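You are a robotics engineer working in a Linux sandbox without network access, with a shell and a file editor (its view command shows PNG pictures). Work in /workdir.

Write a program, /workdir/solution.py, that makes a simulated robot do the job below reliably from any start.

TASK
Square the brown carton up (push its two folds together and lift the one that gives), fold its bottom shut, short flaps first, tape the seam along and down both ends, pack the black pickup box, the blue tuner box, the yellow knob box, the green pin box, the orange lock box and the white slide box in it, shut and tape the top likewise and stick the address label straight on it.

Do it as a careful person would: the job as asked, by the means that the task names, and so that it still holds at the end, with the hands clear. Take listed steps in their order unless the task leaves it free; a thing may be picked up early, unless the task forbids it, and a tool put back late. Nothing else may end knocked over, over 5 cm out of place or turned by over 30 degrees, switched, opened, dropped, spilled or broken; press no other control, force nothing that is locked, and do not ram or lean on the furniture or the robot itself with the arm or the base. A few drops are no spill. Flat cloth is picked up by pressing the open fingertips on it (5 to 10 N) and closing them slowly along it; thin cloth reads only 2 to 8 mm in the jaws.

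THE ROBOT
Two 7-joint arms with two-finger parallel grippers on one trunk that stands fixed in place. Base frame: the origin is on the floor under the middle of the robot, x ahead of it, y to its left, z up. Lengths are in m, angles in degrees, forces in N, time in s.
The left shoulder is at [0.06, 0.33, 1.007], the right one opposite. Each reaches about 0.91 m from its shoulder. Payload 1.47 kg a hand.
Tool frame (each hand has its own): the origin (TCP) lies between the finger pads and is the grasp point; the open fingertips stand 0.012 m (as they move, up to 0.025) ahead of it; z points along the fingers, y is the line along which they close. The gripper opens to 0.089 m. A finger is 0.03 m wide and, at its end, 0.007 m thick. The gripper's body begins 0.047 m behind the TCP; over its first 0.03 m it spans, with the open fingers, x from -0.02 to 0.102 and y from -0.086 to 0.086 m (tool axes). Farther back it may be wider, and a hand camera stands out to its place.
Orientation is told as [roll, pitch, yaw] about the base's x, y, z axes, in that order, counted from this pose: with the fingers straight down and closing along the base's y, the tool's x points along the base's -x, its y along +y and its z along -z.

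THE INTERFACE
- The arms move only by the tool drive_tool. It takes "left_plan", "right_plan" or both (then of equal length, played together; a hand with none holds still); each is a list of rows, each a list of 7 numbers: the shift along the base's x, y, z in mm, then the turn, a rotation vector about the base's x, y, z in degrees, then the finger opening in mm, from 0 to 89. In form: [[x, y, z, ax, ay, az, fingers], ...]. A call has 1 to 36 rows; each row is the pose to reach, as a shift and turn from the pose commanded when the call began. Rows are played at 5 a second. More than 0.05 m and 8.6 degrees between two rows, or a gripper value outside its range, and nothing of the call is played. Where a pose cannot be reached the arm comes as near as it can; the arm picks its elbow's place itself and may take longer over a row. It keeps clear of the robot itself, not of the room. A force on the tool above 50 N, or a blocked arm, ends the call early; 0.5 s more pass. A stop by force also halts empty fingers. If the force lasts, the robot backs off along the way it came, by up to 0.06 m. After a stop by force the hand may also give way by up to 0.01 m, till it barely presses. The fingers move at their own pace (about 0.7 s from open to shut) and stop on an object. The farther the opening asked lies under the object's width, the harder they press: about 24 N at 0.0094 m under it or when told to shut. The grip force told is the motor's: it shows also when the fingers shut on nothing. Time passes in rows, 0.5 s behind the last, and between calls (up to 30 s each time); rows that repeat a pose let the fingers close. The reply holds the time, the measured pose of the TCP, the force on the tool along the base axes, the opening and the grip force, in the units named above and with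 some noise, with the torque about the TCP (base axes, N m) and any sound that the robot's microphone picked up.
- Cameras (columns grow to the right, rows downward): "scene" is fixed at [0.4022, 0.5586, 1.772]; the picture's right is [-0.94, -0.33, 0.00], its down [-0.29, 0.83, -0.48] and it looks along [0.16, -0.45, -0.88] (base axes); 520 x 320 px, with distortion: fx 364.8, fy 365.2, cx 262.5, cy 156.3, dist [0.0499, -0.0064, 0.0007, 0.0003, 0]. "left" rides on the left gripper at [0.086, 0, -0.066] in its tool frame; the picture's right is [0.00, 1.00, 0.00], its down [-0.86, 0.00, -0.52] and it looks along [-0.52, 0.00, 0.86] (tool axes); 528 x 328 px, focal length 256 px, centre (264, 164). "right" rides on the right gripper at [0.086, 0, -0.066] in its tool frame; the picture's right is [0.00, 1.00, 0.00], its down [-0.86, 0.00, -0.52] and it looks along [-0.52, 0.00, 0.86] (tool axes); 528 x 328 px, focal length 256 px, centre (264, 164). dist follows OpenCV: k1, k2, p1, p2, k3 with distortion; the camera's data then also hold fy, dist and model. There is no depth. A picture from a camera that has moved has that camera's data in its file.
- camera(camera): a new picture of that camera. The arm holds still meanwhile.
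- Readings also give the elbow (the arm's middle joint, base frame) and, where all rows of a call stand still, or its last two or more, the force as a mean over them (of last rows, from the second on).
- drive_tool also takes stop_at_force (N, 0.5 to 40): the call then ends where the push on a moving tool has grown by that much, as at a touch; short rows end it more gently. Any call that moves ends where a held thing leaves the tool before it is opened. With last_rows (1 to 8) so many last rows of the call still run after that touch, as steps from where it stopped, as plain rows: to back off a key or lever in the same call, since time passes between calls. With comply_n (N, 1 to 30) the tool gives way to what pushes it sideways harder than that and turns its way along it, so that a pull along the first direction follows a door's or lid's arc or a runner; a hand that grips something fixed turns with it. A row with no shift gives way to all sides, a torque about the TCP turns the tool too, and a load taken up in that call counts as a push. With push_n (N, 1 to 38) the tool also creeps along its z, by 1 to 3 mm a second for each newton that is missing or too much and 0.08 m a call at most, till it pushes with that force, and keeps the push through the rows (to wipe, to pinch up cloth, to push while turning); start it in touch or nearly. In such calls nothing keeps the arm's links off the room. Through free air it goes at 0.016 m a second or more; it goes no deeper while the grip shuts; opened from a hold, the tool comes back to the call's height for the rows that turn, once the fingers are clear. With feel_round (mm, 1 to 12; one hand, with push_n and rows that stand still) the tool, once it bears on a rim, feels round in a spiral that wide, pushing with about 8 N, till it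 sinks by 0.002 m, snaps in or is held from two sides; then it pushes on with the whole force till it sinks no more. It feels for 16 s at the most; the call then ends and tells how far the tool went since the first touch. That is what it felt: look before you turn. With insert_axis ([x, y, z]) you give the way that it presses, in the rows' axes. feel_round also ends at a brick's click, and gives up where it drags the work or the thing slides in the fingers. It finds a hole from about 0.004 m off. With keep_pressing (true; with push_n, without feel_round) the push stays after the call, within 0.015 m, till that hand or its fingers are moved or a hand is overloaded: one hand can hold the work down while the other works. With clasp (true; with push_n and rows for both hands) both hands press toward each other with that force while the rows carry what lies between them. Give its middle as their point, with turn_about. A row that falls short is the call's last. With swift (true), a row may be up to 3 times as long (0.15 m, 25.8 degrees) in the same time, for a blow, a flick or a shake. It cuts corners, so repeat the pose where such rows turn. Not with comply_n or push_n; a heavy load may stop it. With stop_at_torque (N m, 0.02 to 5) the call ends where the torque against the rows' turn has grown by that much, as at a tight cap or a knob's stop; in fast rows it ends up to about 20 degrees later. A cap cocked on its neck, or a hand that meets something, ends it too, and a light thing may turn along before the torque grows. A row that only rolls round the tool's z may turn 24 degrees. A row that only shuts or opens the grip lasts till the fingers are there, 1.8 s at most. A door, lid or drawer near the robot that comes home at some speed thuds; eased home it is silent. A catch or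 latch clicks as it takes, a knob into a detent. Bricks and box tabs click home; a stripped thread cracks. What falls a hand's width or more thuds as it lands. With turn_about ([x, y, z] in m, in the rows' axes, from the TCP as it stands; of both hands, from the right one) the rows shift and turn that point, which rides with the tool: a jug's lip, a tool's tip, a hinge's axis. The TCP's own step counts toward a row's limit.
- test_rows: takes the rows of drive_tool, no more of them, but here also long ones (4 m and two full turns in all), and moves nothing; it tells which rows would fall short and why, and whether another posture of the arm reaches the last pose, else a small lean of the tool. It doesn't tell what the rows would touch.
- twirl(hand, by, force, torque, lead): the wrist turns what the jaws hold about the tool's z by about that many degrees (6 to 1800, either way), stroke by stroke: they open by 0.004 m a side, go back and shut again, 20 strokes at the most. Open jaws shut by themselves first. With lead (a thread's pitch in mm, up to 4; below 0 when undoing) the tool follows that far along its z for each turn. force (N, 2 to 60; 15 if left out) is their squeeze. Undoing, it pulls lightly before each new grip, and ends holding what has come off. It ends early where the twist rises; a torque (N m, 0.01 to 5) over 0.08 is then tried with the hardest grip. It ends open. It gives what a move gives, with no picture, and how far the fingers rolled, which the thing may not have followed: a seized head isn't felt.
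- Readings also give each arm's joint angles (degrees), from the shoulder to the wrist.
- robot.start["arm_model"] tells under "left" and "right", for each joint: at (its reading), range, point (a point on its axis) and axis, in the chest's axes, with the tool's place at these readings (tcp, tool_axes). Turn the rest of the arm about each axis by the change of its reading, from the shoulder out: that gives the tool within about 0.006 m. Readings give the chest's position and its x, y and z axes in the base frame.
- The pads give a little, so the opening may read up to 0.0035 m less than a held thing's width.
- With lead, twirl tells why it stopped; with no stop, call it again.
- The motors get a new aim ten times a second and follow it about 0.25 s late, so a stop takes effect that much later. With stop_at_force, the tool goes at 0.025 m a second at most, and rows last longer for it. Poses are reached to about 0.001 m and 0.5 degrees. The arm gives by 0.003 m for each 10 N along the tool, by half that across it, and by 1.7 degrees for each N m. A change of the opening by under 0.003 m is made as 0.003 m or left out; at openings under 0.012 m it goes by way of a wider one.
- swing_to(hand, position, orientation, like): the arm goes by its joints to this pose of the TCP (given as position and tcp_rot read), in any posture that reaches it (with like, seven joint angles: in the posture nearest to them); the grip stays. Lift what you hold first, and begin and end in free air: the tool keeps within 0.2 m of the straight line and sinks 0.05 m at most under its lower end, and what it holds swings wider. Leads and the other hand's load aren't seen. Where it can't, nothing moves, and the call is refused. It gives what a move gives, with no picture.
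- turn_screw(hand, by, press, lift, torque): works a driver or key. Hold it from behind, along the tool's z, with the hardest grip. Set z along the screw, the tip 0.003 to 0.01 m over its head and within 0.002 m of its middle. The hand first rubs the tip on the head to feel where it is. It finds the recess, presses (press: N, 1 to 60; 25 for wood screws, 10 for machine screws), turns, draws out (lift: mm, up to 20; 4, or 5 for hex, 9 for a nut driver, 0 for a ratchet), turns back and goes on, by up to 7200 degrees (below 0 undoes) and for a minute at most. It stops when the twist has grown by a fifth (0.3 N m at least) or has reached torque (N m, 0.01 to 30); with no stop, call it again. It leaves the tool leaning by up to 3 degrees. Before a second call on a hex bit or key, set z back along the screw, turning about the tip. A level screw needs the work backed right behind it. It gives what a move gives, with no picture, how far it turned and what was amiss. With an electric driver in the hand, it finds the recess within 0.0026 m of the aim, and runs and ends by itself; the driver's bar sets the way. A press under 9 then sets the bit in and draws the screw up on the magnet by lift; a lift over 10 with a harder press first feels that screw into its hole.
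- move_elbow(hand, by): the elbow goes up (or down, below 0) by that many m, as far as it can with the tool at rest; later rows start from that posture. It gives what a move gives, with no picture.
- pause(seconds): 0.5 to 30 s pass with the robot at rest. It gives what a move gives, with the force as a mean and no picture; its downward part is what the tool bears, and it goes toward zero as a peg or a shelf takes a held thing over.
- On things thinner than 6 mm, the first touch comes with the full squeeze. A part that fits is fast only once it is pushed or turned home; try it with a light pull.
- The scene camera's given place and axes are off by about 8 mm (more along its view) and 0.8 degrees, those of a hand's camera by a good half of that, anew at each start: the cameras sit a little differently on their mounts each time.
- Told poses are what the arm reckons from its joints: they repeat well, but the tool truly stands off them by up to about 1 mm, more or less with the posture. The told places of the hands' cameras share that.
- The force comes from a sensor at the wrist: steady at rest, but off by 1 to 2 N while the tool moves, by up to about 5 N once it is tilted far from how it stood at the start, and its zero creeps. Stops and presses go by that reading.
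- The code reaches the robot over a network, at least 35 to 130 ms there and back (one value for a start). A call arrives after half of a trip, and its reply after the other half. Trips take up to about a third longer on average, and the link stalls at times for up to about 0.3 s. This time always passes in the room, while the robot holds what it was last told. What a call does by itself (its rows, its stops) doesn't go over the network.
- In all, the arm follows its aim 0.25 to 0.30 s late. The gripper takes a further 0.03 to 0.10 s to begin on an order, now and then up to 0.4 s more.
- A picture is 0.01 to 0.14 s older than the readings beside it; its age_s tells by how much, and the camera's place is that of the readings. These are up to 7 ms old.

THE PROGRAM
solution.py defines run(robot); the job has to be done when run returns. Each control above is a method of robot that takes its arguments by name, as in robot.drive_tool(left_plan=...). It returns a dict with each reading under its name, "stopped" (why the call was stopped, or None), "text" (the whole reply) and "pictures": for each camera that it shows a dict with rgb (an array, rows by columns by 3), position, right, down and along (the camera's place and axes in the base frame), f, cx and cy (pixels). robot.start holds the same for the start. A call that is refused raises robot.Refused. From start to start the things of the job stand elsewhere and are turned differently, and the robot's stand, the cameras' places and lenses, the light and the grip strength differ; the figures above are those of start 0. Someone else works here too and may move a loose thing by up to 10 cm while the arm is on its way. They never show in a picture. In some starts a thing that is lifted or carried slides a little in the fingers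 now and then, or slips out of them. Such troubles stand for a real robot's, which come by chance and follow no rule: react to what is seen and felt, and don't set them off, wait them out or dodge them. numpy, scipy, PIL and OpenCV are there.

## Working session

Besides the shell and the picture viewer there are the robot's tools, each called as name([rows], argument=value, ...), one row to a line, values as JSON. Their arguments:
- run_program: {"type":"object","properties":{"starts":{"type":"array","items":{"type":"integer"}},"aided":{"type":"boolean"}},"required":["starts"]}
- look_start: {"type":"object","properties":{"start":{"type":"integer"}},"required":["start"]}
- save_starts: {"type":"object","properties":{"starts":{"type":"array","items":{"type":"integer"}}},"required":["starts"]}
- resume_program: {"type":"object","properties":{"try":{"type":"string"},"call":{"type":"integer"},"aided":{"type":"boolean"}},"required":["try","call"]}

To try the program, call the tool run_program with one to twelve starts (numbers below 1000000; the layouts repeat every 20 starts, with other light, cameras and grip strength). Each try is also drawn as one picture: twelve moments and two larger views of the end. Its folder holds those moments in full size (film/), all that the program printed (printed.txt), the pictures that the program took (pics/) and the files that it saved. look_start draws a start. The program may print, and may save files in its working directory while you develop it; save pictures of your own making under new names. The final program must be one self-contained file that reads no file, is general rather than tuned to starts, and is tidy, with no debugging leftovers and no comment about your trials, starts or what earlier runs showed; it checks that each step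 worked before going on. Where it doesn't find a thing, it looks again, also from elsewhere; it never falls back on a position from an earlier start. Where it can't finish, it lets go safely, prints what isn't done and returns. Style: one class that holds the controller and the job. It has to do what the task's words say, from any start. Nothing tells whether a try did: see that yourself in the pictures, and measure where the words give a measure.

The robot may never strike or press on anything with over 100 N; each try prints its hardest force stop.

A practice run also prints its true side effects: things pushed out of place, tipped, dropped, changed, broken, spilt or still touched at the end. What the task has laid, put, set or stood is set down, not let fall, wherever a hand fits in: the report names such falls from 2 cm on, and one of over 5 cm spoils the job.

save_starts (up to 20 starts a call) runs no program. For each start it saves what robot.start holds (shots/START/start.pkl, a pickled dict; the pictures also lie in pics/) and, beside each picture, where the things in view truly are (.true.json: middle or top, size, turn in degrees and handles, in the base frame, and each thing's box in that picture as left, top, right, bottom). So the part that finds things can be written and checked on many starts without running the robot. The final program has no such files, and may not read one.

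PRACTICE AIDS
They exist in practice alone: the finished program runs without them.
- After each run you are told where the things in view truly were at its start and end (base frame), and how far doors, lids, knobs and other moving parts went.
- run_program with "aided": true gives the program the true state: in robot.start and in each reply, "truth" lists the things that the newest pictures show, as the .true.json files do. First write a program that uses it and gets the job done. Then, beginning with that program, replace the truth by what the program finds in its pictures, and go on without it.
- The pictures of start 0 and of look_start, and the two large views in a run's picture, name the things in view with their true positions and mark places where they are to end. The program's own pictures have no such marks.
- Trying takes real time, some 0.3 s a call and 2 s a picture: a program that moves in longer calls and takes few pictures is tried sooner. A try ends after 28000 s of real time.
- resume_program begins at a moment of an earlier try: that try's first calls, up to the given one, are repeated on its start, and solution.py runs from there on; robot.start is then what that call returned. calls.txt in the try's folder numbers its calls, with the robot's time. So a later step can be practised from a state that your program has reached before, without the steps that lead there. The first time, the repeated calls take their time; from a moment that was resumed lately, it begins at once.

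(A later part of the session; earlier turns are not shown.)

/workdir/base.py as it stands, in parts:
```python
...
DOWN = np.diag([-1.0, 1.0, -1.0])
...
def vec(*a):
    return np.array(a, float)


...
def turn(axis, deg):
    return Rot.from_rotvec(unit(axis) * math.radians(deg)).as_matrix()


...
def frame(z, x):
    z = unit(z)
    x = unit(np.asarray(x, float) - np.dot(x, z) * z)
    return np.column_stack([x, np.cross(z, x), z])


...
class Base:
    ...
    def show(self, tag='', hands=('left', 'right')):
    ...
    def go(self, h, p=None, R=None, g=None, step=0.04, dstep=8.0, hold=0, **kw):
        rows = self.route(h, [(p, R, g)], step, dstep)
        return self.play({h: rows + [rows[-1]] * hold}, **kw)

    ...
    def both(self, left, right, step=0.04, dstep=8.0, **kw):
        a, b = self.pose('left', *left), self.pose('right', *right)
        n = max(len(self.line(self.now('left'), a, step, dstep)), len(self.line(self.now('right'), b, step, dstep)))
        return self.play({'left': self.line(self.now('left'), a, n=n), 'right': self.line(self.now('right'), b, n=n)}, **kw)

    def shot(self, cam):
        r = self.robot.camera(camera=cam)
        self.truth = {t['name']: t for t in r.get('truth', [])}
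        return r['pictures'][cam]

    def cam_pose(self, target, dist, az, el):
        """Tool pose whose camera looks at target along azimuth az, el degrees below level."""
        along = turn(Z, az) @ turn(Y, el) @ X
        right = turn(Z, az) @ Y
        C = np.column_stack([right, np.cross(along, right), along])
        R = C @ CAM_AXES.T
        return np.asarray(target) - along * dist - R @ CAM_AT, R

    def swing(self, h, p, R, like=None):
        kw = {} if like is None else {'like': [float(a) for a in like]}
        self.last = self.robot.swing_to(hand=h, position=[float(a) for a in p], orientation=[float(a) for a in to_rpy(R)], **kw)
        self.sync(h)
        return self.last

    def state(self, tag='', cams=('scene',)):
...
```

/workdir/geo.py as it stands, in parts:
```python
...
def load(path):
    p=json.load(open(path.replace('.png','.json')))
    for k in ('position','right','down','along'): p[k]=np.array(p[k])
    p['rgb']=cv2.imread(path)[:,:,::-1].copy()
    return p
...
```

resume_program(try="runs/014_start6", call=19, aided=true)

```text
start 6: the program ran to its end; ended at 41 s after 10 calls; force stops 0; side effects: sh carton back bottom is still touched; picture: runs/015_start6/film.png
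truly, at the start (base frame, m): brown carton middle [0.654, -0.138, 0.852], turned -74.0 degrees; black pickup box middle [0.561, 0.086, 0.866], turned -176.0 degrees; brown carton inside top [0.616, -0.148, 0.923], turned -74.0 degrees; blue tuner box middle [0.557, 0.181, 0.865], turned -108.0 degrees; yellow knob box middle [0.646, 0.101, 0.863], turned -80.0 degrees; green pin box middle [0.658, 0.183, 0.861], turned -140.0 degrees; orange lock box middle [0.737, 0.167, 0.863], turned 102.0 degrees; white slide box middle [0.643, 0.296, 0.865], turned 61.0 degrees; address label middle [0.82, -0.011, 0.932], turned -90.0 degrees; brown carton left bottom flap middle [0.57, -0.125, 0.858], turned to 0.0 degrees (shut 90.0, open 0.0); brown carton front bottom flap middle [0.576, -0.16, 0.852], turned to 0.0 degrees (shut 90.0, open 0.0); brown carton back bottom flap middle [0.614, -0.294, 0.861], turned to 0.0 degrees (shut 90.0, open 0.0)
truly, at the end (base frame, m): brown carton middle [0.566, -0.161, 0.959], turned -74.0 degrees; black pickup box middle [0.561, 0.086, 0.866], turned -176.0 degrees; brown carton inside top [0.617, -0.147, 1.021], turned -74.0 degrees; blue tuner box middle [0.557, 0.181, 0.865], turned -108.0 degrees; yellow knob box middle [0.646, 0.101, 0.863], turned -80.0 degrees; green pin box middle [0.658, 0.183, 0.861], turned -140.0 degrees; orange lock box middle [0.737, 0.167, 0.863], turned 102.0 degrees; white slide box middle [0.643, 0.296, 0.865], turned 61.0 degrees; address label middle [0.82, -0.011, 0.932], turned -90.0 degrees; brown carton back bottom flap middle [0.661, -0.231, 1.073], turned to 0.5 degrees (shut 90.0, open 0.0); brown carton back wall middle [0.689, -0.223, 0.997], turned to 131.8 degrees (shut 90.0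, open 0.0); brown carton front bottom flap middle [0.538, -0.17, 1.035], turned to 0.0 degrees (shut 90.0, open 0.0); brown carton left bottom flap middle [0.573, -0.097, 1.051], turned to 0.0 degrees (shut 90.0, open 0.0); brown carton right bottom flap middle [0.63, -0.302, 1.05], turned to -0.0 degrees (shut 90.0, open 0.0); brown carton left wall middle [0.599, -0.09, 0.979], turned to 48.2 degrees (shut 90.0, open 0.0); brown carton right wall middle [0.657, -0.295, 0.977], turned to 48.2 degrees (shut 90.0, open 0.0)
truly, parts that move: brown carton left bottom flap turns from 90 (shut) to 0 (open) degrees: 0 at the start, 0 to 0 on the way, 0 at the end; brown carton front bottom flap turns from 90 (shut) to 0 (open) degrees: 0 at the start, 0 to 0 on the way, 0 at the end; brown carton back bottom flap turns from 90 (shut) to 0 (open) degrees: 0 at the start, -1.1 to 0.8 on the way, 0.5 at the end; brown carton right wall turns from 90 (shut) to 0 (open) degrees: 2 at the start, 2 to 105.3 on the way, 48.2 at the end; brown carton left wall turns from 90 (shut) to 0 (open) degrees: 2 at the start, 2 to 105.4 on the way, 48.2 at the end; brown carton right top flap turns from 90 (shut) to 0 (open) degrees: -0 at the start, -0 to -0 on the way, -0 at the end; brown carton right bottom flap turns from 90 (shut) to 0 (open) degrees: -0 at the start, -0 to -0 on the way, -0 at the end; brown carton left top flap turns from 90 (shut) to 0 (open) degrees: 0 at the start, 0 to 0 on the way, 0 at the end
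1 | bbf=1 bw=124 lbf=0 fbf=0 rbf=-0 lw=56 rw=56 btf=0
weight [-0.3  0.2 -1. ]
   !! off left [-0.0248 -0.0088  0.0105] [  5.8 -20.5   0.2]
   !! reach ['left hand out of reach, approached as far as the arm can: row 10 (row 10: the arm is stretched; short by 0.009 m and 6.0 degrees)']
[turned] t=39.3 l: p=[0.643, -0.1841, 1.0873] F=[-0.1, -0.1, 0.6] r: p=[0.4502, -0.4503, 1.1499] F=[0.0, -0.2, -0.5] left hand out of reach, approached as far as the arm can: row 10 (row 10: the arm is stretched; short by 0.009 m and 6.0 degrees)
<turned> t=39.3 carton [0.567, -0.164, 0.958] yaw -74.0 tilt 68 | bbf=-1 bw=130 lbf=0 fbf=0 rbf=-0 lw=50 rw=50
[] t=39.3 stop=None
   l p=[0.643, -0.1841, 1.0873] rot=[-22.6, 18.7, 98.6] F=[-0.1, -0.1, 0.6] T=[-0.07, -0.07, 0.01] w=0.0035 gf=25.3 q=[43.6, 57.1, -1.1, 21.2, -6.1, 73.6, -34.1]
   left hand out of reach, approached as far as the arm can: row 10 (row 10: the arm is stretched; short by 0.009 m and 6.0 degrees)
[down] t=40.7 l: p=[0.6434, -0.1843, 1.085] F=[0.0, 0.3, -0.1] r: p=[0.4501, -0.4503, 1.1498] F=[0.0, 0.0, -0.7] stopped in row 3 (left hand): the force on the tool changed by as much as was asked; the commanded pose now lies on the row's line, as far along as the tool got
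<down> t=40.7 carton [0.566, -0.161, 0.959] yaw -74.0 tilt 69 | bbf=1 bw=132 fbf=0 lbf=0 rbf=-0 lw=48 rw=48
brown carton {'centre': [0.566, -0.161, 0.959], 'size': [0.21, 0.091, 0.004], 'yaw': -74.0}
brown carton inside {'size': [0.198, 0.128], 'yaw': -74.0}
brown carton back bottom flap {'centre': [0.661, -0.231, 1.073], 'handles': [[0.661, -0.266, 1.098]], 'axis': [0.28, -0.96, 0.0], 'pivot': [0.674, -0.227, 1.04]}
brown carton back wall {'centre': [0.689, -0.223, 0.997], 'axis': [-0.34, -0.1, 0.93], 'pivot': [0.717, -0.324, 0.996]}
brown carton front bottom flap {'centre': [0.538, -0.17, 1.035], 'handles': [[0.52, -0.14, 1.06]], 'axis': [-0.28, 0.96, 0.0], 'pivot': [0.551, -0.166, 1.001]}
brown carton left bottom flap {'centre': [0.573, -0.097, 1.051], 'handles': [[0.583, -0.11, 1.082]], 'axis': [0.85, -0.45, 0.27], 'pivot': [0.585, -0.094, 1.018]}
brown carton right bottom flap {'centre': [0.63, -0.302, 1.05], 'handles': [[0.601, -0.295, 1.069]], 'axis': [-0.85, 0.45, -0.27], 'pivot': [0.642, -0.299, 1.016]}
brown carton left wall {'centre': [0.599, -0.09, 0.979], 'axis': [-0.34, -0.1, 0.93], 'pivot': [0.658, -0.122, 0.997]}
brown carton right wall {'centre': [0.657, -0.295, 0.977], 'axis': [-0.34, -0.1, 0.93], 'pivot': [0.597, -0.262, 0.959]}
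```

```bash
cd /workdir && ls && cat base.py && cat exp_square.py && cat solution.py
```

```text
__pycache__
base.py
exp_square.py
geo.py
kin.py
mont.py
pics
runs
shots
solution.py
start0
tr.py
v
import math
import re
import numpy as np
import cv2
from scipy.spatial.transform import Rotation as Rot

DOWN = np.diag([-1.0, 1.0, -1.0])
X, Y, Z = np.eye(3)
CAM_AT = np.array([0.086, 0, -0.066])
CAM_AXES = np.array([[0, 1, 0], [-0.8563, 0, -0.5165], [-0.5165, 0, 0.8563]]).T


def vec(*a):
    return np.array(a, float)


def unit(v):
    v = np.asarray(v, float)
    return v / np.linalg.norm(v)


def turn(axis, deg):
    return Rot.from_rotvec(unit(axis) * math.radians(deg)).as_matrix()


def rpy(r, p, y):
    return Rot.from_euler('xyz', [r, p, y], degrees=True).as_matrix() @ DOWN


def to_rpy(R):
    return Rot.from_matrix(R @ DOWN).as_euler('xyz', degrees=True)


def frame(z, x):
    z = unit(z)
    x = unit(np.asarray(x, float) - np.dot(x, z) * z)
    return np.column_stack([x, np.cross(z, x), z])


def rotvec(R):
    return np.degrees(Rot.from_matrix(R).as_rotvec())


class Base:
    def __init__(self, robot):
        self.robot = robot
        self.last = robot.start if 'left_position' in robot.start else robot.pause(seconds=0.5)
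        self.p, self.R, self.g = {}, {}, {}
        for h in ('left', 'right'):
            self.sync(h)
            self.g[h] = min(89.0, self.last[h + '_grip_width'] * 1000)

    def sync(self, h):
        self.p[h] = np.array(self.last[h + '_position'], float)
        self.R[h] = rpy(*self.last[h + '_tcp_rot'])

    def pos(self, h):
        return np.array(self.last[h + '_position'], float)

    def rot(self, h):
        return rpy(*self.last[h + '_tcp_rot'])

    def force(self, h):
        return np.array(self.last[h + '_ft_force'], float)

    def show(self, tag='', hands=('left', 'right')):
        r = self.last
        s = f"[{tag}] t={r['clock']} stop={r.get('stopped')}"
        for h in hands:
            s += f"\n   {h[0]} p={r[h+'_position']} rot={r[h+'_tcp_rot']} F={r[h+'_ft_force']} T={r[h+'_torque']} w={r[h+'_grip_width']} gf={r[h+'_grip_force']} q={r[h+'_joint angles']}"
        extra = [l for l in r['text'].split('\n') if not l.startswith(('left_', 'right_', 'chest', 'clock')) and 'allow a turn' not in l]
        if extra:
            s += '\n   ' + ' | '.join(extra)
        print(s)

    def play(self, paths, **kw):
        """paths: hand -> list of (p, R, opening)."""
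        n = max(len(v) for v in paths.values())
        paths = {h: v + [v[-1]] * (n - len(v)) for h, v in paths.items()}
        k = 0
        while k < n:
            args = {}
            for h, v in paths.items():
                args[h + '_plan'] = [[*map(float, (p - self.p[h]) * 1000), *map(float, rotvec(R @ self.R[h].T)), float(g)] for p, R, g in v[k:k + 36]]
            self.last = self.robot.drive_tool(**args, **kw)
            for h, v in paths.items():
                self.p[h], self.R[h], self.g[h] = v[k:k + 36][-1]
            why = self.last['stopped']
            if why or 'push_n' in kw or 'comply_n' in kw:
                for h in (('left', 'right') if why and 'measured one' in self.last['text'] and len(paths) > 1 else paths):
                    self.sync(h)
            else:
                for h in paths:
                    if np.linalg.norm(self.pos(h) - self.p[h]) > 0.03 or np.linalg.norm(rotvec(self.rot(h) @ self.R[h].T)) > 4:
                        print('   !! off', h, np.round(self.pos(h) - self.p[h], 4), np.round(rotvec(self.rot(h) @ self.R[h].T), 1))
                if 'out of reach' in self.last['text']:
                    print('   !! reach', [l for l in self.last['text'].split('\n') if 'out of reach' in l])
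                    for h in paths:
                        self.sync(h)
            if why and 'left the tool' in self.last['text']:
                row = int(re.search(r'stopped in row (\d+)', self.last['text']).group(1))
                print('   (left the tool, row %d of %d)' % (k + row, n))
                k += row - 1
                pre = {h: self.line(self.now(h), v[k]) for h, v in paths.items()}
                m = max(len(v) for v in pre.values())
                paths = {h: self.line(self.now(h), v[k], n=m) + v[k + 1:] for h, v in paths.items()}
                k, n = 0, len(next(iter(paths.values())))
                continue
            if why:
                break
            k += 36
        return self.last

    def line(self, a, b, step=0.04, dstep=8.0, n=None):
        (p0, R0, g0), (p1, R1, g1) = a, b
        rv = rotvec(R1 @ R0.T)
        if n is None:
            n = max(1, math.ceil(np.linalg.norm(p1 - p0) / step), math.ceil(np.linalg.norm(rv) / dstep))
        return [(p0 + (p1 - p0) * k / n, Rot.from_rotvec(np.radians(rv) * k / n).as_matrix() @ R0, g1) for k in range(1, n + 1)]

    def now(self, h):
        return self.p[h], self.R[h], self.g[h]

    def pose(self, h, p=None, R=None, g=None, prev=None):
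        prev = prev or self.now(h)
        return (prev[0] if p is None else np.asarray(p, float), prev[1] if R is None else R, prev[2] if g is None else g)

    def route(self, h, ways, step=0.04, dstep=8.0):
        out, cur = [], self.now(h)
        for w in ways:
            nxt = self.pose(h, *w, prev=cur)
            out += self.line(cur, nxt, step, dstep)
            cur = nxt
        return out

    def go(self, h, p=None, R=None, g=None, step=0.04, dstep=8.0, hold=0, **kw):
        rows = self.route(h, [(p, R, g)], step, dstep)
        return self.play({h: rows + [rows[-1]] * hold}, **kw)

    def via(self, h, ways, step=0.04, dstep=8.0, hold=0, **kw):
        rows = self.route(h, ways, step, dstep)
        return self.play({h: rows + [rows[-1]] * hold}, **kw)

    def both(self, left, right, step=0.04, dstep=8.0, **kw):
        a, b = self.pose('left', *left), self.pose('right', *right)
        n = max(len(self.line(self.now('left'), a, step, dstep)), len(self.line(self.now('right'), b, step, dstep)))
        return self.play({'left': self.line(self.now('left'), a, n=n), 'right': self.line(self.now('right'), b, n=n)}, **kw)

    def shot(self, cam):
        r = self.robot.camera(camera=cam)
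        self.truth = {t['name']: t for t in r.get('truth', [])}
        return r['pictures'][cam]

    def cam_pose(self, target, dist, az, el):
        """Tool pose whose camera looks at target along azimuth az, el degrees below level."""
        along = turn(Z, az) @ turn(Y, el) @ X
        right = turn(Z, az) @ Y
        C = np.column_stack([right, np.cross(along, right), along])
        R = C @ CAM_AXES.T
        return np.asarray(target) - along * dist - R @ CAM_AT, R

    def swing(self, h, p, R, like=None):
        kw = {} if like is None else {'like': [float(a) for a in like]}
        self.last = self.robot.swing_to(hand=h, position=[float(a) for a in p], orientation=[float(a) for a in to_rpy(R)], **kw)
        self.sync(h)
        return self.last

    def state(self, tag='', cams=('scene',)):
        T = {}
        for c in cams:
            self.shot(c)
            T.update(self.truth)
        self.truth = T
        c = T.get('brown carton', {})
        short = lambda n: ''.join(w[0] for w in n.split()[2:])
        print(f"<{tag}> t={self.last['clock']} carton {c.get('centre')} yaw {c.get('yaw')} tilt {c.get('tilt')} |", ' '.join(f"{short(n)}={t['now']:.0f}" for n, t in T.items() if 'now' in t))
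        return T

    def brief(self, tag='', hands=('left', 'right')):
        r = self.last
        s = f"[{tag}] t={r['clock']}"
        for h in hands:
            s += f" {h[0]}: p={r[h+'_position']} F={r[h+'_ft_force']}"
        extra = [l for l in r['text'].split('\n') if not l.startswith(('left_', 'right_', 'chest', 'clock')) and 'allow a turn' not in l]
        print(s, ' | '.join(extra))


def tip(g):
    return 0.012 - 0.042 + math.sqrt(0.055 ** 2 - (0.035465 - (0.089 - g / 1000) / 2) ** 2)


def sind(a):
    return math.sin(math.radians(a))


def cosd(a):
    return math.cos(math.radians(a))


def about(pose, c, R, shift=(0, 0, 0)):
    return (c + R @ (pose[0] - c) + np.asarray(shift), R @ pose[1], pose[2])
import sys; sys.path.insert(0,'/workdir')
from base import *
def run(robot):
    b=Base(robot)
    T={t['name']:t for t in robot.start['truth']}
    c=np.array(T['brown carton']['centre']); c[2]=0.85; u=turn(Z,T['brown carton']['yaw'])@X; a=np.cross(Z,u)
    RL=lambda a: frame(sind(a)*u-cosd(a)*Z,u); RR=frame(-Z,-u)
    g=0
    L=lambda s,z,a: (c+s*u+z*Z-RL(a)@vec(-0.015,0,tip(g))-u*0.03*cosd(a),RL(a),g)
    Rr=lambda s,z: (c+s*u+z*Z-RR@vec(0.015,0,tip(g)),RR,g)
    b.both(L(-0.115,0.06,2),Rr(0.25,0.06))
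    b.both(L(-0.115,0.01,2),Rr(0.255,0.004),step=0.02)
    b.both(L(-0.106,0.0015,2),Rr(0.244,0.002),step=0.003)
    def st(tag,cams=('scene',)):
        b.brief(tag); return b.state(tag,cams)
    d=0
    for k in range(5):
        f=np.dot(b.force('right'),u)
        if f>32: break
        d+=(34-f)*0.00055
        b.both(L(-0.105+d,0.0015+0.05*d,2),Rr(0.245-d,0.002-0.1*d),step=0.004)
    b.brief('pressed %.4f'%d)
    def rows(th):
        p=d*np.interp(th,[12,35],[1,0]); tl=np.interp(th,[35,85],[2,52])
        lift=0.03*(sind(tl)-sind(2)); 
        al=math.degrees(math.asin(lift/0.21))
        s=0.105+0.14*cosd(th-al); z=0.14*sind(th-al)
        return L(-0.105+p,0.0015+0.05*p,tl),Rr(s-p,0.002-0.1*p+max(0,z-0.005))
    def arc(A):
        r=[rows(t) for t in A]
        b.play({'left':[x[0] for x in r],'right':[x[1] for x in r]}); return st('arc %d'%A[-1])
    arc([4,6,8,10,12,15,18,21,25,30,35])
    arc(np.arange(40,86,5))
    arc(np.arange(90,106,5))
    arc(np.arange(100,39,-5))
    b.both((b.p['left']-u*0.02,),(b.p['right']+u*0.02,))
    b.both((b.p['left']+Z*0.12-a*0.03,),(b.p['right']+Z*0.05-a*0.1,))
    T=st('clear',('scene','left','right'))
import sys; sys.path.insert(0,'/workdir')
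from base import *
def run(robot):
    b=Base(robot)
    def st(tag,cams=('scene',)):
        b.brief(tag); return b.state(tag,cams)
    c=vec(0.655,-0.14,0.85); u=turn(Z,-74)@X; a=np.cross(Z,u); th=45.2
    f=vec(0.604,-0.257,0.955)
    psi=20
    z=cosd(psi)*a+sind(psi)*u
    R=frame(z,u)
    p=f-u*0.05-a*0.012
    b.go('right',(0.45,-0.45,1.15))
    b.via('left',[(p-z*0.1+Z*0.08,None,50),(p-z*0.1+Z*0.03,R,50),(p-z*0.07,R,50)]); b.show()
    b.go('left',p,step=0.02); b.go('left',g=0,hold=2); b.show('pinched',['left'])
    f0=b.force('left')
    mid=c+u*0.07*cosd(th)+Z*0.055
    P0=b.now('left'); 
    b.go('left',p+Z*0.07); st('lifted'); print('weight',b.force('left')-f0)
    s=1 if np.dot(turn(u,90)@a,Z)<0 else -1
    dest=vec(0.62,-0.19,0.85+0.1135)
    rows=[about(P0,mid,turn(u,s*t),Z*0.075+(dest+Z*0.02-mid-Z*0.075)*t/90) for t in np.linspace(0,90,13)[1:]]
    b.play({'left':rows}); st('turned'); b.show('',['left'])
    b.go('left',b.p['left']-Z*0.04,step=0.005,stop_at_force=3); T=st('down')
    for n,t in T.items():
        if 'carton' in n: print(n,{k:v for k,v in t.items() if k in('centre','pivot','axis','size','yaw','handles')})
```

```bash
cd /workdir && cat kin.py geo.py mont.py tr.py && ls runs && nproc && free -g
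```

```text
import pickle, numpy as np
from base import *
S=pickle.load(open('/workdir/shots/0/start.pkl','rb'))
class Arm:
    def __init__(s,h,start=S):
        m=start['arm_model'][h]; c=np.array(start['chest position'])
        s.at=np.array(m['at']); s.rng=np.array(m['range']); s.pt=np.array(m['point'])+c; s.ax=np.array([unit(a) for a in m['axis']])
        s.tcp=np.array(m['tcp'])+c; U,_,V=np.linalg.svd(np.array(m['tool_axes']).T); s.R=U@V
    def fk(s,q):
        R=np.eye(3); t=np.zeros(3); P=[];A=[]
        Rs=Rot.from_rotvec(s.ax*np.radians(q-s.at)[:,None]).as_matrix()
        for i in range(7):
            P.append(R@s.pt[i]+t); A.append(R@s.ax[i])
            t=R@(s.pt[i]-Rs[i]@s.pt[i])+t; R=R@Rs[i]
        return R@s.tcp+t,R@s.R,np.array(P),np.array(A)
    def ik(s,p,R,q,it=60,margin=3):
        q=np.array(q,float)
        for _ in range(it):
            pp,RR,P,A=s.fk(q)
            e=np.r_[p-pp,0.25*Rot.from_matrix(R@RR.T).as_rotvec()]
            if np.linalg.norm(e)<3e-4: break
            J=np.vstack([np.cross(A,pp-P).T,0.25*A.T])
            for _ in range(3):
                dq=np.degrees(J.T@np.linalg.solve(J@J.T+1e-4*np.eye(6),e))
                bad=((q<=s.rng[:,0]+margin)&(dq<0))|((q>=s.rng[:,1]-margin)&(dq>0))
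                if not bad.any(): break
                J[:,bad]=0
            dq*=min(1,20/max(1e-9,abs(dq).max()))
            q=np.clip(q+dq,s.rng[:,0]+margin,s.rng[:,1]-margin)
        return q,np.linalg.norm(e)
ARM={h:Arm(h) for h in ('left','right')}
if __name__=='__main__':
    print(ARM['right'].fk(np.array([126.2,-48.3,-125.2,63.6,-37.0,88.6,13.4]))[0],'vs [0.6343, -0.5876, 0.9582]')
    print(to_rpy(ARM['right'].fk(np.array([126.2,-48.3,-125.2,63.6,-37.0,88.6,13.4]))[1]))
import json, cv2, numpy as np
def load(path):
    p=json.load(open(path.replace('.png','.json')))
    for k in ('position','right','down','along'): p[k]=np.array(p[k])
    p['rgb']=cv2.imread(path)[:,:,::-1].copy()
    return p
def project(pic,P):
    d=np.asarray(P,float)-pic['position']
    z=d@pic['along']; x=d@pic['right']/z; y=d@pic['down']/z
    if 'dist' in pic:
        k1,k2,p1,p2,k3=pic['dist']; r=x*x+y*y; s=1+r*(k1+r*(k2+r*k3))
        x,y=x*s+2*p1*x*y+p2*(r+2*x*x), y*s+p1*(r+2*y*y)+2*p2*x*y
    return np.stack([pic['cx']+pic['f']*x,pic['cy']+pic.get('fy',pic['f'])*y],-1)
def ray(pic,u,v):
    x=(u-pic['cx'])/pic['f']; y=(v-pic['cy'])/pic.get('fy',pic['f'])
    if 'dist' in pic:
        x,y=cv2.undistortPoints(np.array([[[x,y]]],float),np.eye(3),np.array(pic['dist']))[0,0]
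    return pic['along']+x*pic['right']+y*pic['down']
def hit(pic,u,v,z):
    r=ray(pic,u,v); return pic['position']+r*(z-pic['position'][2])/r[2]
def tri(obs):
    A=np.zeros((3,3)); b=np.zeros(3)
    for pic,u,v in obs:
        r=ray(pic,u,v); r/=np.linalg.norm(r); M=np.eye(3)-np.outer(r,r); A+=M; b+=M@pic['position']
    return np.linalg.solve(A,b)
def plane(pic,o,ex,ey,a,b,res):
    """image of plane o+s*ex+t*ey; columns s in a, rows t in b"""
    s=np.arange(a[0],a[1],res); t=np.arange(b[0],b[1],res)
    P=np.asarray(o)+s[None,:,None]*np.asarray(ex)+t[:,None,None]*np.asarray(ey)
    uv=project(pic,P).astype(np.float32)-0.5
    return cv2.remap(pic['rgb'],uv[...,0],uv[...,1],cv2.INTER_CUBIC)
def grid(im,a,b,res,step=0.01):
    im=im.copy(); ov=im.copy()
    for s in np.arange(np.ceil(a[0]/step)*step,a[1],step):
        c=int(round((s-a[0])/res)); cv2.line(ov,(c,0),(c,im.shape[0]),(0,255,255),1)
        if round(s/step)%2==0: cv2.putText(im,'%d'%round(s*1000),(c-10,10),0,0.35,(255,255,255),1)
    for t in np.arange(np.ceil(b[0]/step)*step,b[1],step):
        c=int(round((t-b[0])/res)); cv2.line(ov,(0,c),(im.shape[1],c),(0,255,255),1)
        if round(t/step)%2==0: cv2.putText(im,'%d'%round(t*1000),(0,c+4),0,0.35,(255,255,255),1)
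    return cv2.addWeighted(im,0.85,ov,0.15,0)
def save(name,rgb): cv2.imwrite(name,np.ascontiguousarray(rgb[:,:,::-1]))
import sys,cv2,numpy as np,pickle
def mont(ims,cols,scale=1):
    h=max(i.shape[0] for i in ims); w=max(i.shape[1] for i in ims)
    rows=(len(ims)+cols-1)//cols
    M=np.zeros((rows*h,cols*w,3),np.uint8)
    for k,i in enumerate(ims):
        M[k//cols*h:k//cols*h+i.shape[0],k%cols*w:k%cols*w+i.shape[1]]=i
    if scale!=1: M=cv2.resize(M,None,fx=scale,fy=scale,interpolation=cv2.INTER_CUBIC if scale>1 else cv2.INTER_AREA)
    return M
if __name__=='__main__':
    out,cols,scale=sys.argv[1],int(sys.argv[2]),float(sys.argv[3])
    ims=[]
    for f in sys.argv[4:]:
        i=cv2.imread(f); cv2.putText(i,'/'.join(f.split('/')[-3:]).replace('pics/',''),(4,14),0,0.45,(0,255,255),1); ims.append(i)
    cv2.imwrite(out,mont(ims,cols,scale))
import json,glob,pickle
names=set()
for i in range(20):
    T={}
    for f in glob.glob(f'shots/{i}/pics/*.true.json'):
        for t in json.load(open(f))['things']:
            T[t['name']]=t
    names|=set(T)
    s=pickle.load(open(f'shots/{i}/start.pkl','rb'))
    def g(n):
        t=T.get(n)
        return None if t is None else (t.get('centre',t.get('top')),t.get('yaw'),t.get('size'))
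    print(i,'carton',g('brown carton'),'in',g('brown carton inside'),'label',g('address label'),[ (n,g(n)) for n in T if 'tape' in n], s['chest position'])
print(names)
002_start6
003_start0
004_start0
005_start14
006_start14
007_start14
008_start14
009_start14
010_start14
011_start14
012_start6
013_start6
014_start6
015_start6
2
               total        used        free      shared  buff/cache   available
Mem:               3           0           3           0           0           3
Swap:              0           0           0
```

View /workdir/start0/pics/000_scene.png

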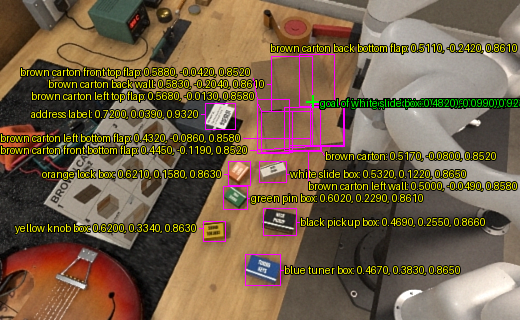

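```bash
cd /workdir && ls runs/015_start6 runs/015_start6/* runs/014_start6 && cat runs/014_start6/calls.txt && cat runs/015_start6/printed.txt && python3 -c "
import json
for t in json.load(open('shots/14/pics/000_scene.true.json'))['things']: print(t)
"
```

```text
runs/015_start6/calls.txt
runs/015_start6/film.png
runs/015_start6/printed.txt
runs/015_start6/solution.py

runs/014_start6:
calls.txt
film
film.png
pics
printed.txt
solution.py

runs/015_start6:
calls.txt
film
film.png
pics
printed.txt
solution.py

runs/015_start6/film:
00_0s.png
01_6s.png
02_11s.png
03_11s.png
04_17s.png
05_22s.png
06_32s.png
07_37s.png
08_39s.png
09_39s.png
10_41s.png
11_41s.png

runs/015_start6/pics:
024_right.json
024_right.png
031_scene.json
031_scene.png
033_scene.json
033_scene.png
035_scene.json
035_scene.png
1 3.5 s drive_tool
2 5.6 s drive_tool
3 8.1 s drive_tool
4 9.7 s drive_tool
5 10.8 s drive_tool
6 11.6 s drive_tool
7 14.4 s drive_tool
8 14.5 s camera
9 17.2 s drive_tool
10 17.2 s camera
11 18.7 s drive_tool
12 18.8 s camera
13 22.1 s drive_tool
14 22.2 s camera
15 23.2 s drive_tool
16 24.8 s drive_tool
17 24.9 s camera
18 25.0 s camera
19 25.1 s camera
[] t=32.4 stop=None
   l p=[0.5088, -0.2083, 0.9547] rot=[-90.0, 0.1, 86.0] F=[-1.2, -0.1, -0.4] T=[0.03, -0.13, 0.04] w=0.05 gf=0.0 q=[101.3, 49.1, -47.3, 97.1, -89.0, 47.2, 53.5]
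   r p=[0.45, -0.4504, 1.1498] rot=[0.0, -0.1, -74.0] F=[0.0, 0.0, -0.6] T=[0.01, 0.0, -0.01] w=0.0 gf=19.9 q=[53.2, -23.5, -53.4, 98.3, -18.9, 95.9, -105.8]
[pinched] t=35.4 stop=None
   l p=[0.5785, -0.2125, 0.9544] rot=[-89.9, 0.0, 86.0] F=[-0.8, 0.2, -0.4] T=[0.01, -0.17, 0.0] w=0.0035 gf=25.6 q=[90.7, 54.6, -46.4, 86.4, -89.9, 41.6, 52.1]
[lifted] t=36.5 l: p=[0.5786, -0.2122, 1.0242] F=[-1.1, 0.4, -1.4] r: p=[0.4501, -0.4504, 1.1499] F=[0.1, -0.1, -0.6] 
<lifted> t=36.5 carton [0.659, -0.16, 0.904] yaw -74.0 tilt 1 | bbf=1 bw=124 lbf=0 fbf=0 rbf=-0 lw=56 rw=56 btf=0
weight [-0.3  0.2 -1. ]
   !! off left [-0.0248 -0.0088  0.0105] [  5.8 -20.5   0.2]
   !! reach ['left hand out of reach, approached as far as the arm can: row 10 (row 10: the arm is stretched; short by 0.009 m and 6.0 degrees)']
[turned] t=39.3 l: p=[0.643, -0.1841, 1.0873] F=[-0.1, -0.1, 0.6] r: p=[0.4502, -0.4503, 1.1499] F=[0.0, -0.2, -0.5] left hand out of reach, approached as far as the arm can: row 10 (row 10: the arm is stretched; short by 0.009 m and 6.0 degrees)
<turned> t=39.3 carton [0.567, -0.164, 0.958] yaw -74.0 tilt 68 | bbf=-1 bw=130 lbf=0 fbf=0 rbf=-0 lw=50 rw=50
[] t=39.3 stop=None
   l p=[0.643, -0.1841, 1.0873] rot=[-22.6, 18.7, 98.6] F=[-0.1, -0.1, 0.6] T=[-0.07, -0.07, 0.01] w=0.0035 gf=25.3 q=[43.6, 57.1, -1.1, 21.2, -6.1, 73.6, -34.1]
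   left hand out of reach, approached as far as the arm can: row 10 (row 10: the arm is stretched; short by 0.009 m and 6.0 degrees)
[down] t=40.7 l: p=[0.6434, -0.1843, 1.085] F=[0.0, 0.3, -0.1] r: p=[0.4501, -0.4503, 1.1498] F=[0.0, 0.0, -0.7] stopped in row 3 (left hand): the force on the tool changed by as much as was asked; the commanded pose now lies on the row's line, as far along as the tool got
<down> t=40.7 carton [0.566, -0.161, 0.959] yaw -74.0 tilt 69 | bbf=1 bw=132 fbf=0 lbf=0 rbf=-0 lw=48 rw=48
brown carton {'centre': [0.566, -0.161, 0.959], 'size': [0.21, 0.091, 0.004], 'yaw': -74.0}
brown carton inside {'size': [0.198, 0.128], 'yaw': -74.0}
brown carton back bottom flap {'centre': [0.661, -0.231, 1.073], 'handles': [[0.661, -0.266, 1.098]], 'axis': [0.28, -0.96, 0.0], 'pivot': [0.674, -0.227, 1.04]}
brown carton back wall {'centre': [0.689, -0.223, 0.997], 'axis': [-0.34, -0.1, 0.93], 'pivot': [0.717, -0.324, 0.996]}
brown carton front bottom flap {'centre': [0.538, -0.17, 1.035], 'handles': [[0.52, -0.14, 1.06]], 'axis': [-0.28, 0.96, 0.0], 'pivot': [0.551, -0.166, 1.001]}
brown carton left bottom flap {'centre': [0.573, -0.097, 1.051], 'handles': [[0.583, -0.11, 1.082]], 'axis': [0.85, -0.45, 0.27], 'pivot': [0.585, -0.094, 1.018]}
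brown carton right bottom flap {'centre': [0.63, -0.302, 1.05], 'handles': [[0.601, -0.295, 1.069]], 'axis': [-0.85, 0.45, -0.27], 'pivot': [0.642, -0.299, 1.016]}
brown carton left wall {'centre': [0.599, -0.09, 0.979], 'axis': [-0.34, -0.1, 0.93], 'pivot': [0.658, -0.122, 0.997]}
brown carton right wall {'centre': [0.657, -0.295, 0.977], 'axis': [-0.34, -0.1, 0.93], 'pivot': [0.597, -0.262, 0.959]}
{'name': 'brown carton', 'centre': [0.464, -0.237, 0.852], 'size': [0.21, 0.091, 0.004], 'yaw': -79.0, 'tilt': 0, 'foot_top_z': [0.85, 0.853]}
{'name': 'black pickup box', 'centre': [0.36, -0.028, 0.866], 'size': [0.08, 0.045, 0.032], 'yaw': -79.0, 'tilt': 0, 'foot_top_z': [0.85, 0.882], 'box': [204, 133, 233, 164]}
{'name': 'brown carton inside', 'top': [0.425, -0.244, 0.923], 'size': [0.198, 0.128], 'yaw': -79.0}
{'name': 'blue tuner box', 'centre': [0.362, 0.112, 0.865], 'size': [0.075, 0.045, 0.03], 'yaw': -70.0, 'tilt': 0, 'foot_top_z': [0.85, 0.88], 'box': [192, 107, 221, 132]}
{'name': 'yellow knob box', 'centre': [0.375, 0.217, 0.863], 'size': [0.052, 0.042, 0.026], 'yaw': 93.0, 'tilt': 0, 'foot_top_z': [0.85, 0.876], 'box': [193, 91, 212, 109]}
{'name': 'green pin box', 'centre': [0.451, 0.009, 0.861], 'size': [0.052, 0.036, 0.022], 'yaw': 152.0, 'tilt': 0, 'foot_top_z': [0.85, 0.872], 'box': [236, 127, 257, 142]}
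{'name': 'orange lock box', 'centre': [0.543, 0.042, 0.863], 'size': [0.05, 0.04, 0.026], 'yaw': -96.0, 'tilt': 0, 'foot_top_z': [0.85, 0.876], 'box': [264, 112, 282, 130]}
{'name': 'white slide box', 'centre': [0.478, 0.148, 0.865], 'size': [0.068, 0.03, 0.03], 'yaw': 162.0, 'tilt': 0, 'foot_top_z': [0.85, 0.88], 'box': [229, 99, 252, 113]}
{'name': 'address label', 'centre': [0.62, -0.111, 0.932], 'size': [0.076, 0.06, 0.0], 'yaw': -90.0, 'tilt': 0, 'foot_top_z': [0.931, 0.932], 'box': [307, 116, 341, 137]}
{'name': 'brown carton left bottom flap', 'centre': [0.381, -0.217, 0.858], 'handles': [[0.359, -0.244, 0.859]], 'moves': 'turns', 'axis': [0.19, -0.98, 0.03], 'pivot': [0.416, -0.21, 0.858], 'now': 0.0, 'shut_open': [90.0, 0.0], 'box': [222, 175, 277, 222]}
{'name': 'brown carton front bottom flap', 'centre': [0.384, -0.252, 0.852], 'handles': [[0.351, -0.224, 0.852]], 'moves': 'turns', 'axis': [-0.19, 0.98, 0.0], 'pivot': [0.419, -0.246, 0.852], 'now': 0.0, 'shut_open': [90.0, 0.0], 'box': [221, 187, 276, 248]}
{'name': 'brown carton left wall', 'centre': [0.457, -0.203, 0.858], 'moves': 'turns', 'axis': [-0.98, -0.19, 0.0], 'pivot': [0.47, -0.271, 0.859], 'now': 2.0, 'shut_open': [90.0, 0.0], 'box': [248, 164, 308, 210]}
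{'name': 'brown carton back bottom flap', 'centre': [0.41, -0.39, 0.861], 'handles': [[0.389, -0.428, 0.861]], 'moves': 'turns', 'axis': [0.19, -0.98, 0.0], 'pivot': [0.445, -0.383, 0.861], 'now': 0.0, 'shut_open': [90.0, 0.0], 'box': [249, 211, 334, 299]}
{'name': 'brown carton left top flap', 'centre': [0.533, -0.188, 0.858], 'handles': [[0.56, -0.183, 0.858]], 'moves': 'turns', 'axis': [-0.19, 0.98, -0.03], 'pivot': [0.498, -0.195, 0.858], 'now': 0.0, 'shut_open': [90.0, 0.0], 'box': [277, 155, 332, 196]}
{'name': 'brown carton back wall', 'centre': [0.49, -0.375, 0.861], 'moves': 'turns', 'axis': [-0.98, -0.19, 0.0], 'pivot': [0.509, -0.478, 0.859], 'now': 178.0, 'shut_open': [90.0, 0.0], 'box': [276, 195, 373, 283]}
{'name': 'brown carton right bottom flap', 'centre': [0.42, -0.423, 0.854], 'handles': [[0.389, -0.407, 0.853]], 'moves': 'turns', 'axis': [-0.19, 0.98, -0.03], 'pivot': [0.455, -0.417, 0.854], 'now': -0.0, 'shut_open': [90.0, 0.0], 'box': [305, 282, 334, 299]}
```

View /workdir/runs/015_start6/film.png

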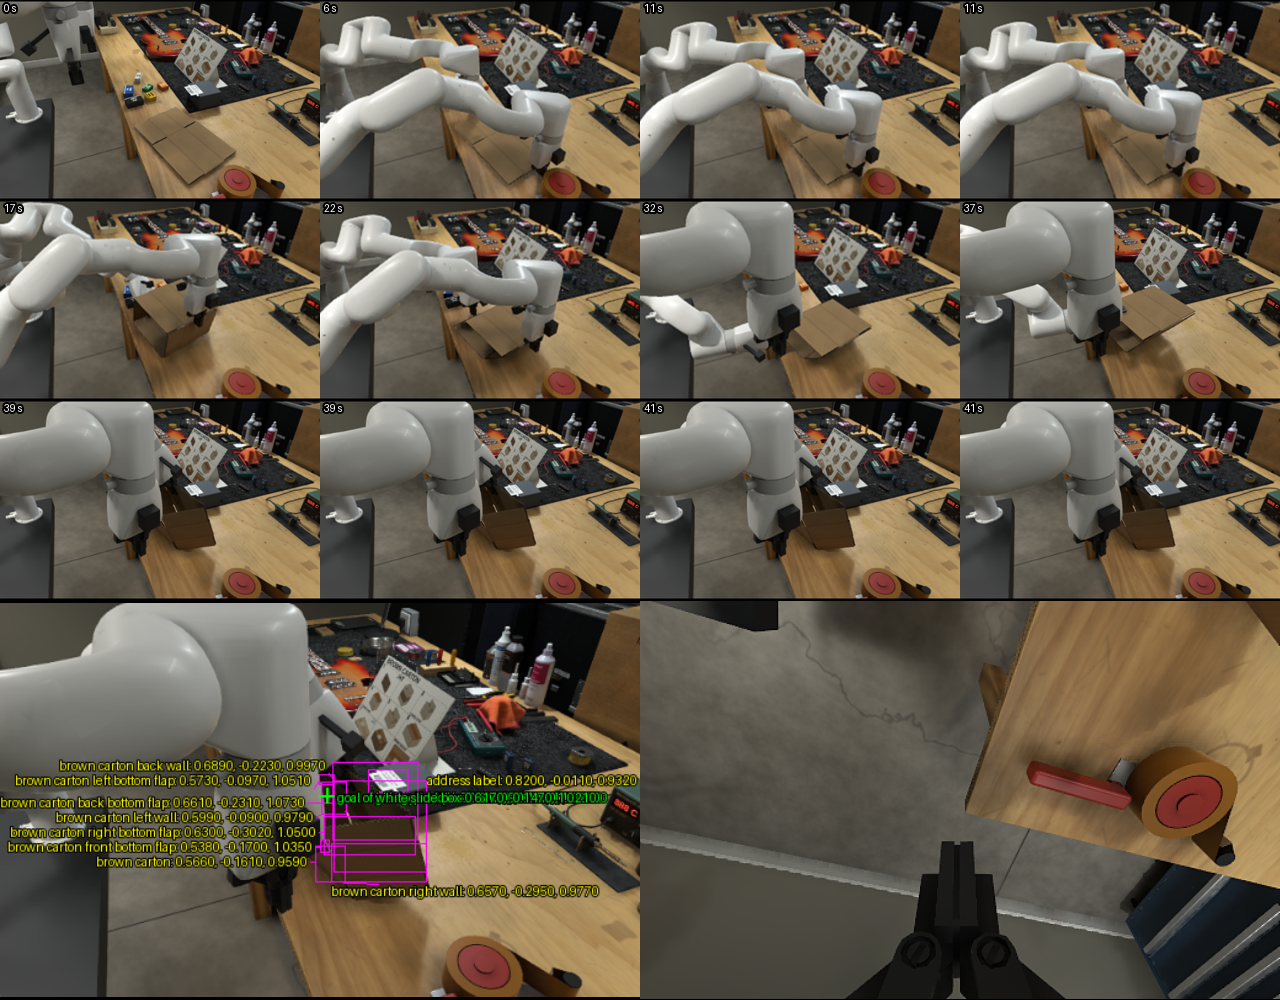

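```bash
cd /workdir && python3 -c "
import json,glob
for i in (14,6,0):
  for f in glob.glob(f'shots/{i}/pics/*.true.json'):
    for t in json.load(open(f))['things']:
        if 'tape' in t['name']: print(i,f[-22:],t)
"
cat > solution.py <<'EOF'
import sys; sys.path.insert(0,'/workdir')
from base import *
def run(robot):
    b=Base(robot)
    b.both((vec(0.35,0.15,1.2),),(vec(0.40,-0.55,1.1),))
    T=b.state('look',('scene','right'))
    g=T['red tape gun']; print(g)
    G=turn(Z,g['yaw']); c=np.array(g['centre'])
    p=c+G@vec(-0.045,-0.019,0.0); R=G@DOWN
    b.go('right',p+Z*0.08,R,45); b.go('right',p,step=0.02); b.go('right',g=0,hold=3); b.show('gripped',['right'])
    b.go('right',p+Z*0.06,step=0.01,hold=3); b.show('lifted',['right'])
    T=b.state('look',('right',)); print(T.get('red tape gun'))
    b.go('right',p+Z*0.2)
    # gun vertical, hand pointing +Y-ish
    R2=frame(turn(Z,45)@X,Z)
    b.go('right',vec(0.52,-0.42,1.13),R2,hold=3); b.show('vertical',['right'])
    T=b.state('look',('right','scene')); print(T.get('red tape gun'))
    nose=b.p['right']-Z*0.185
    p,R=b.cam_pose(nose+Z*0.02,0.2,-80,15)
    b.swing('left',p,R); b.show('left',['left'])
    b.shot('left')
EOF
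```

```text
(no output)
```

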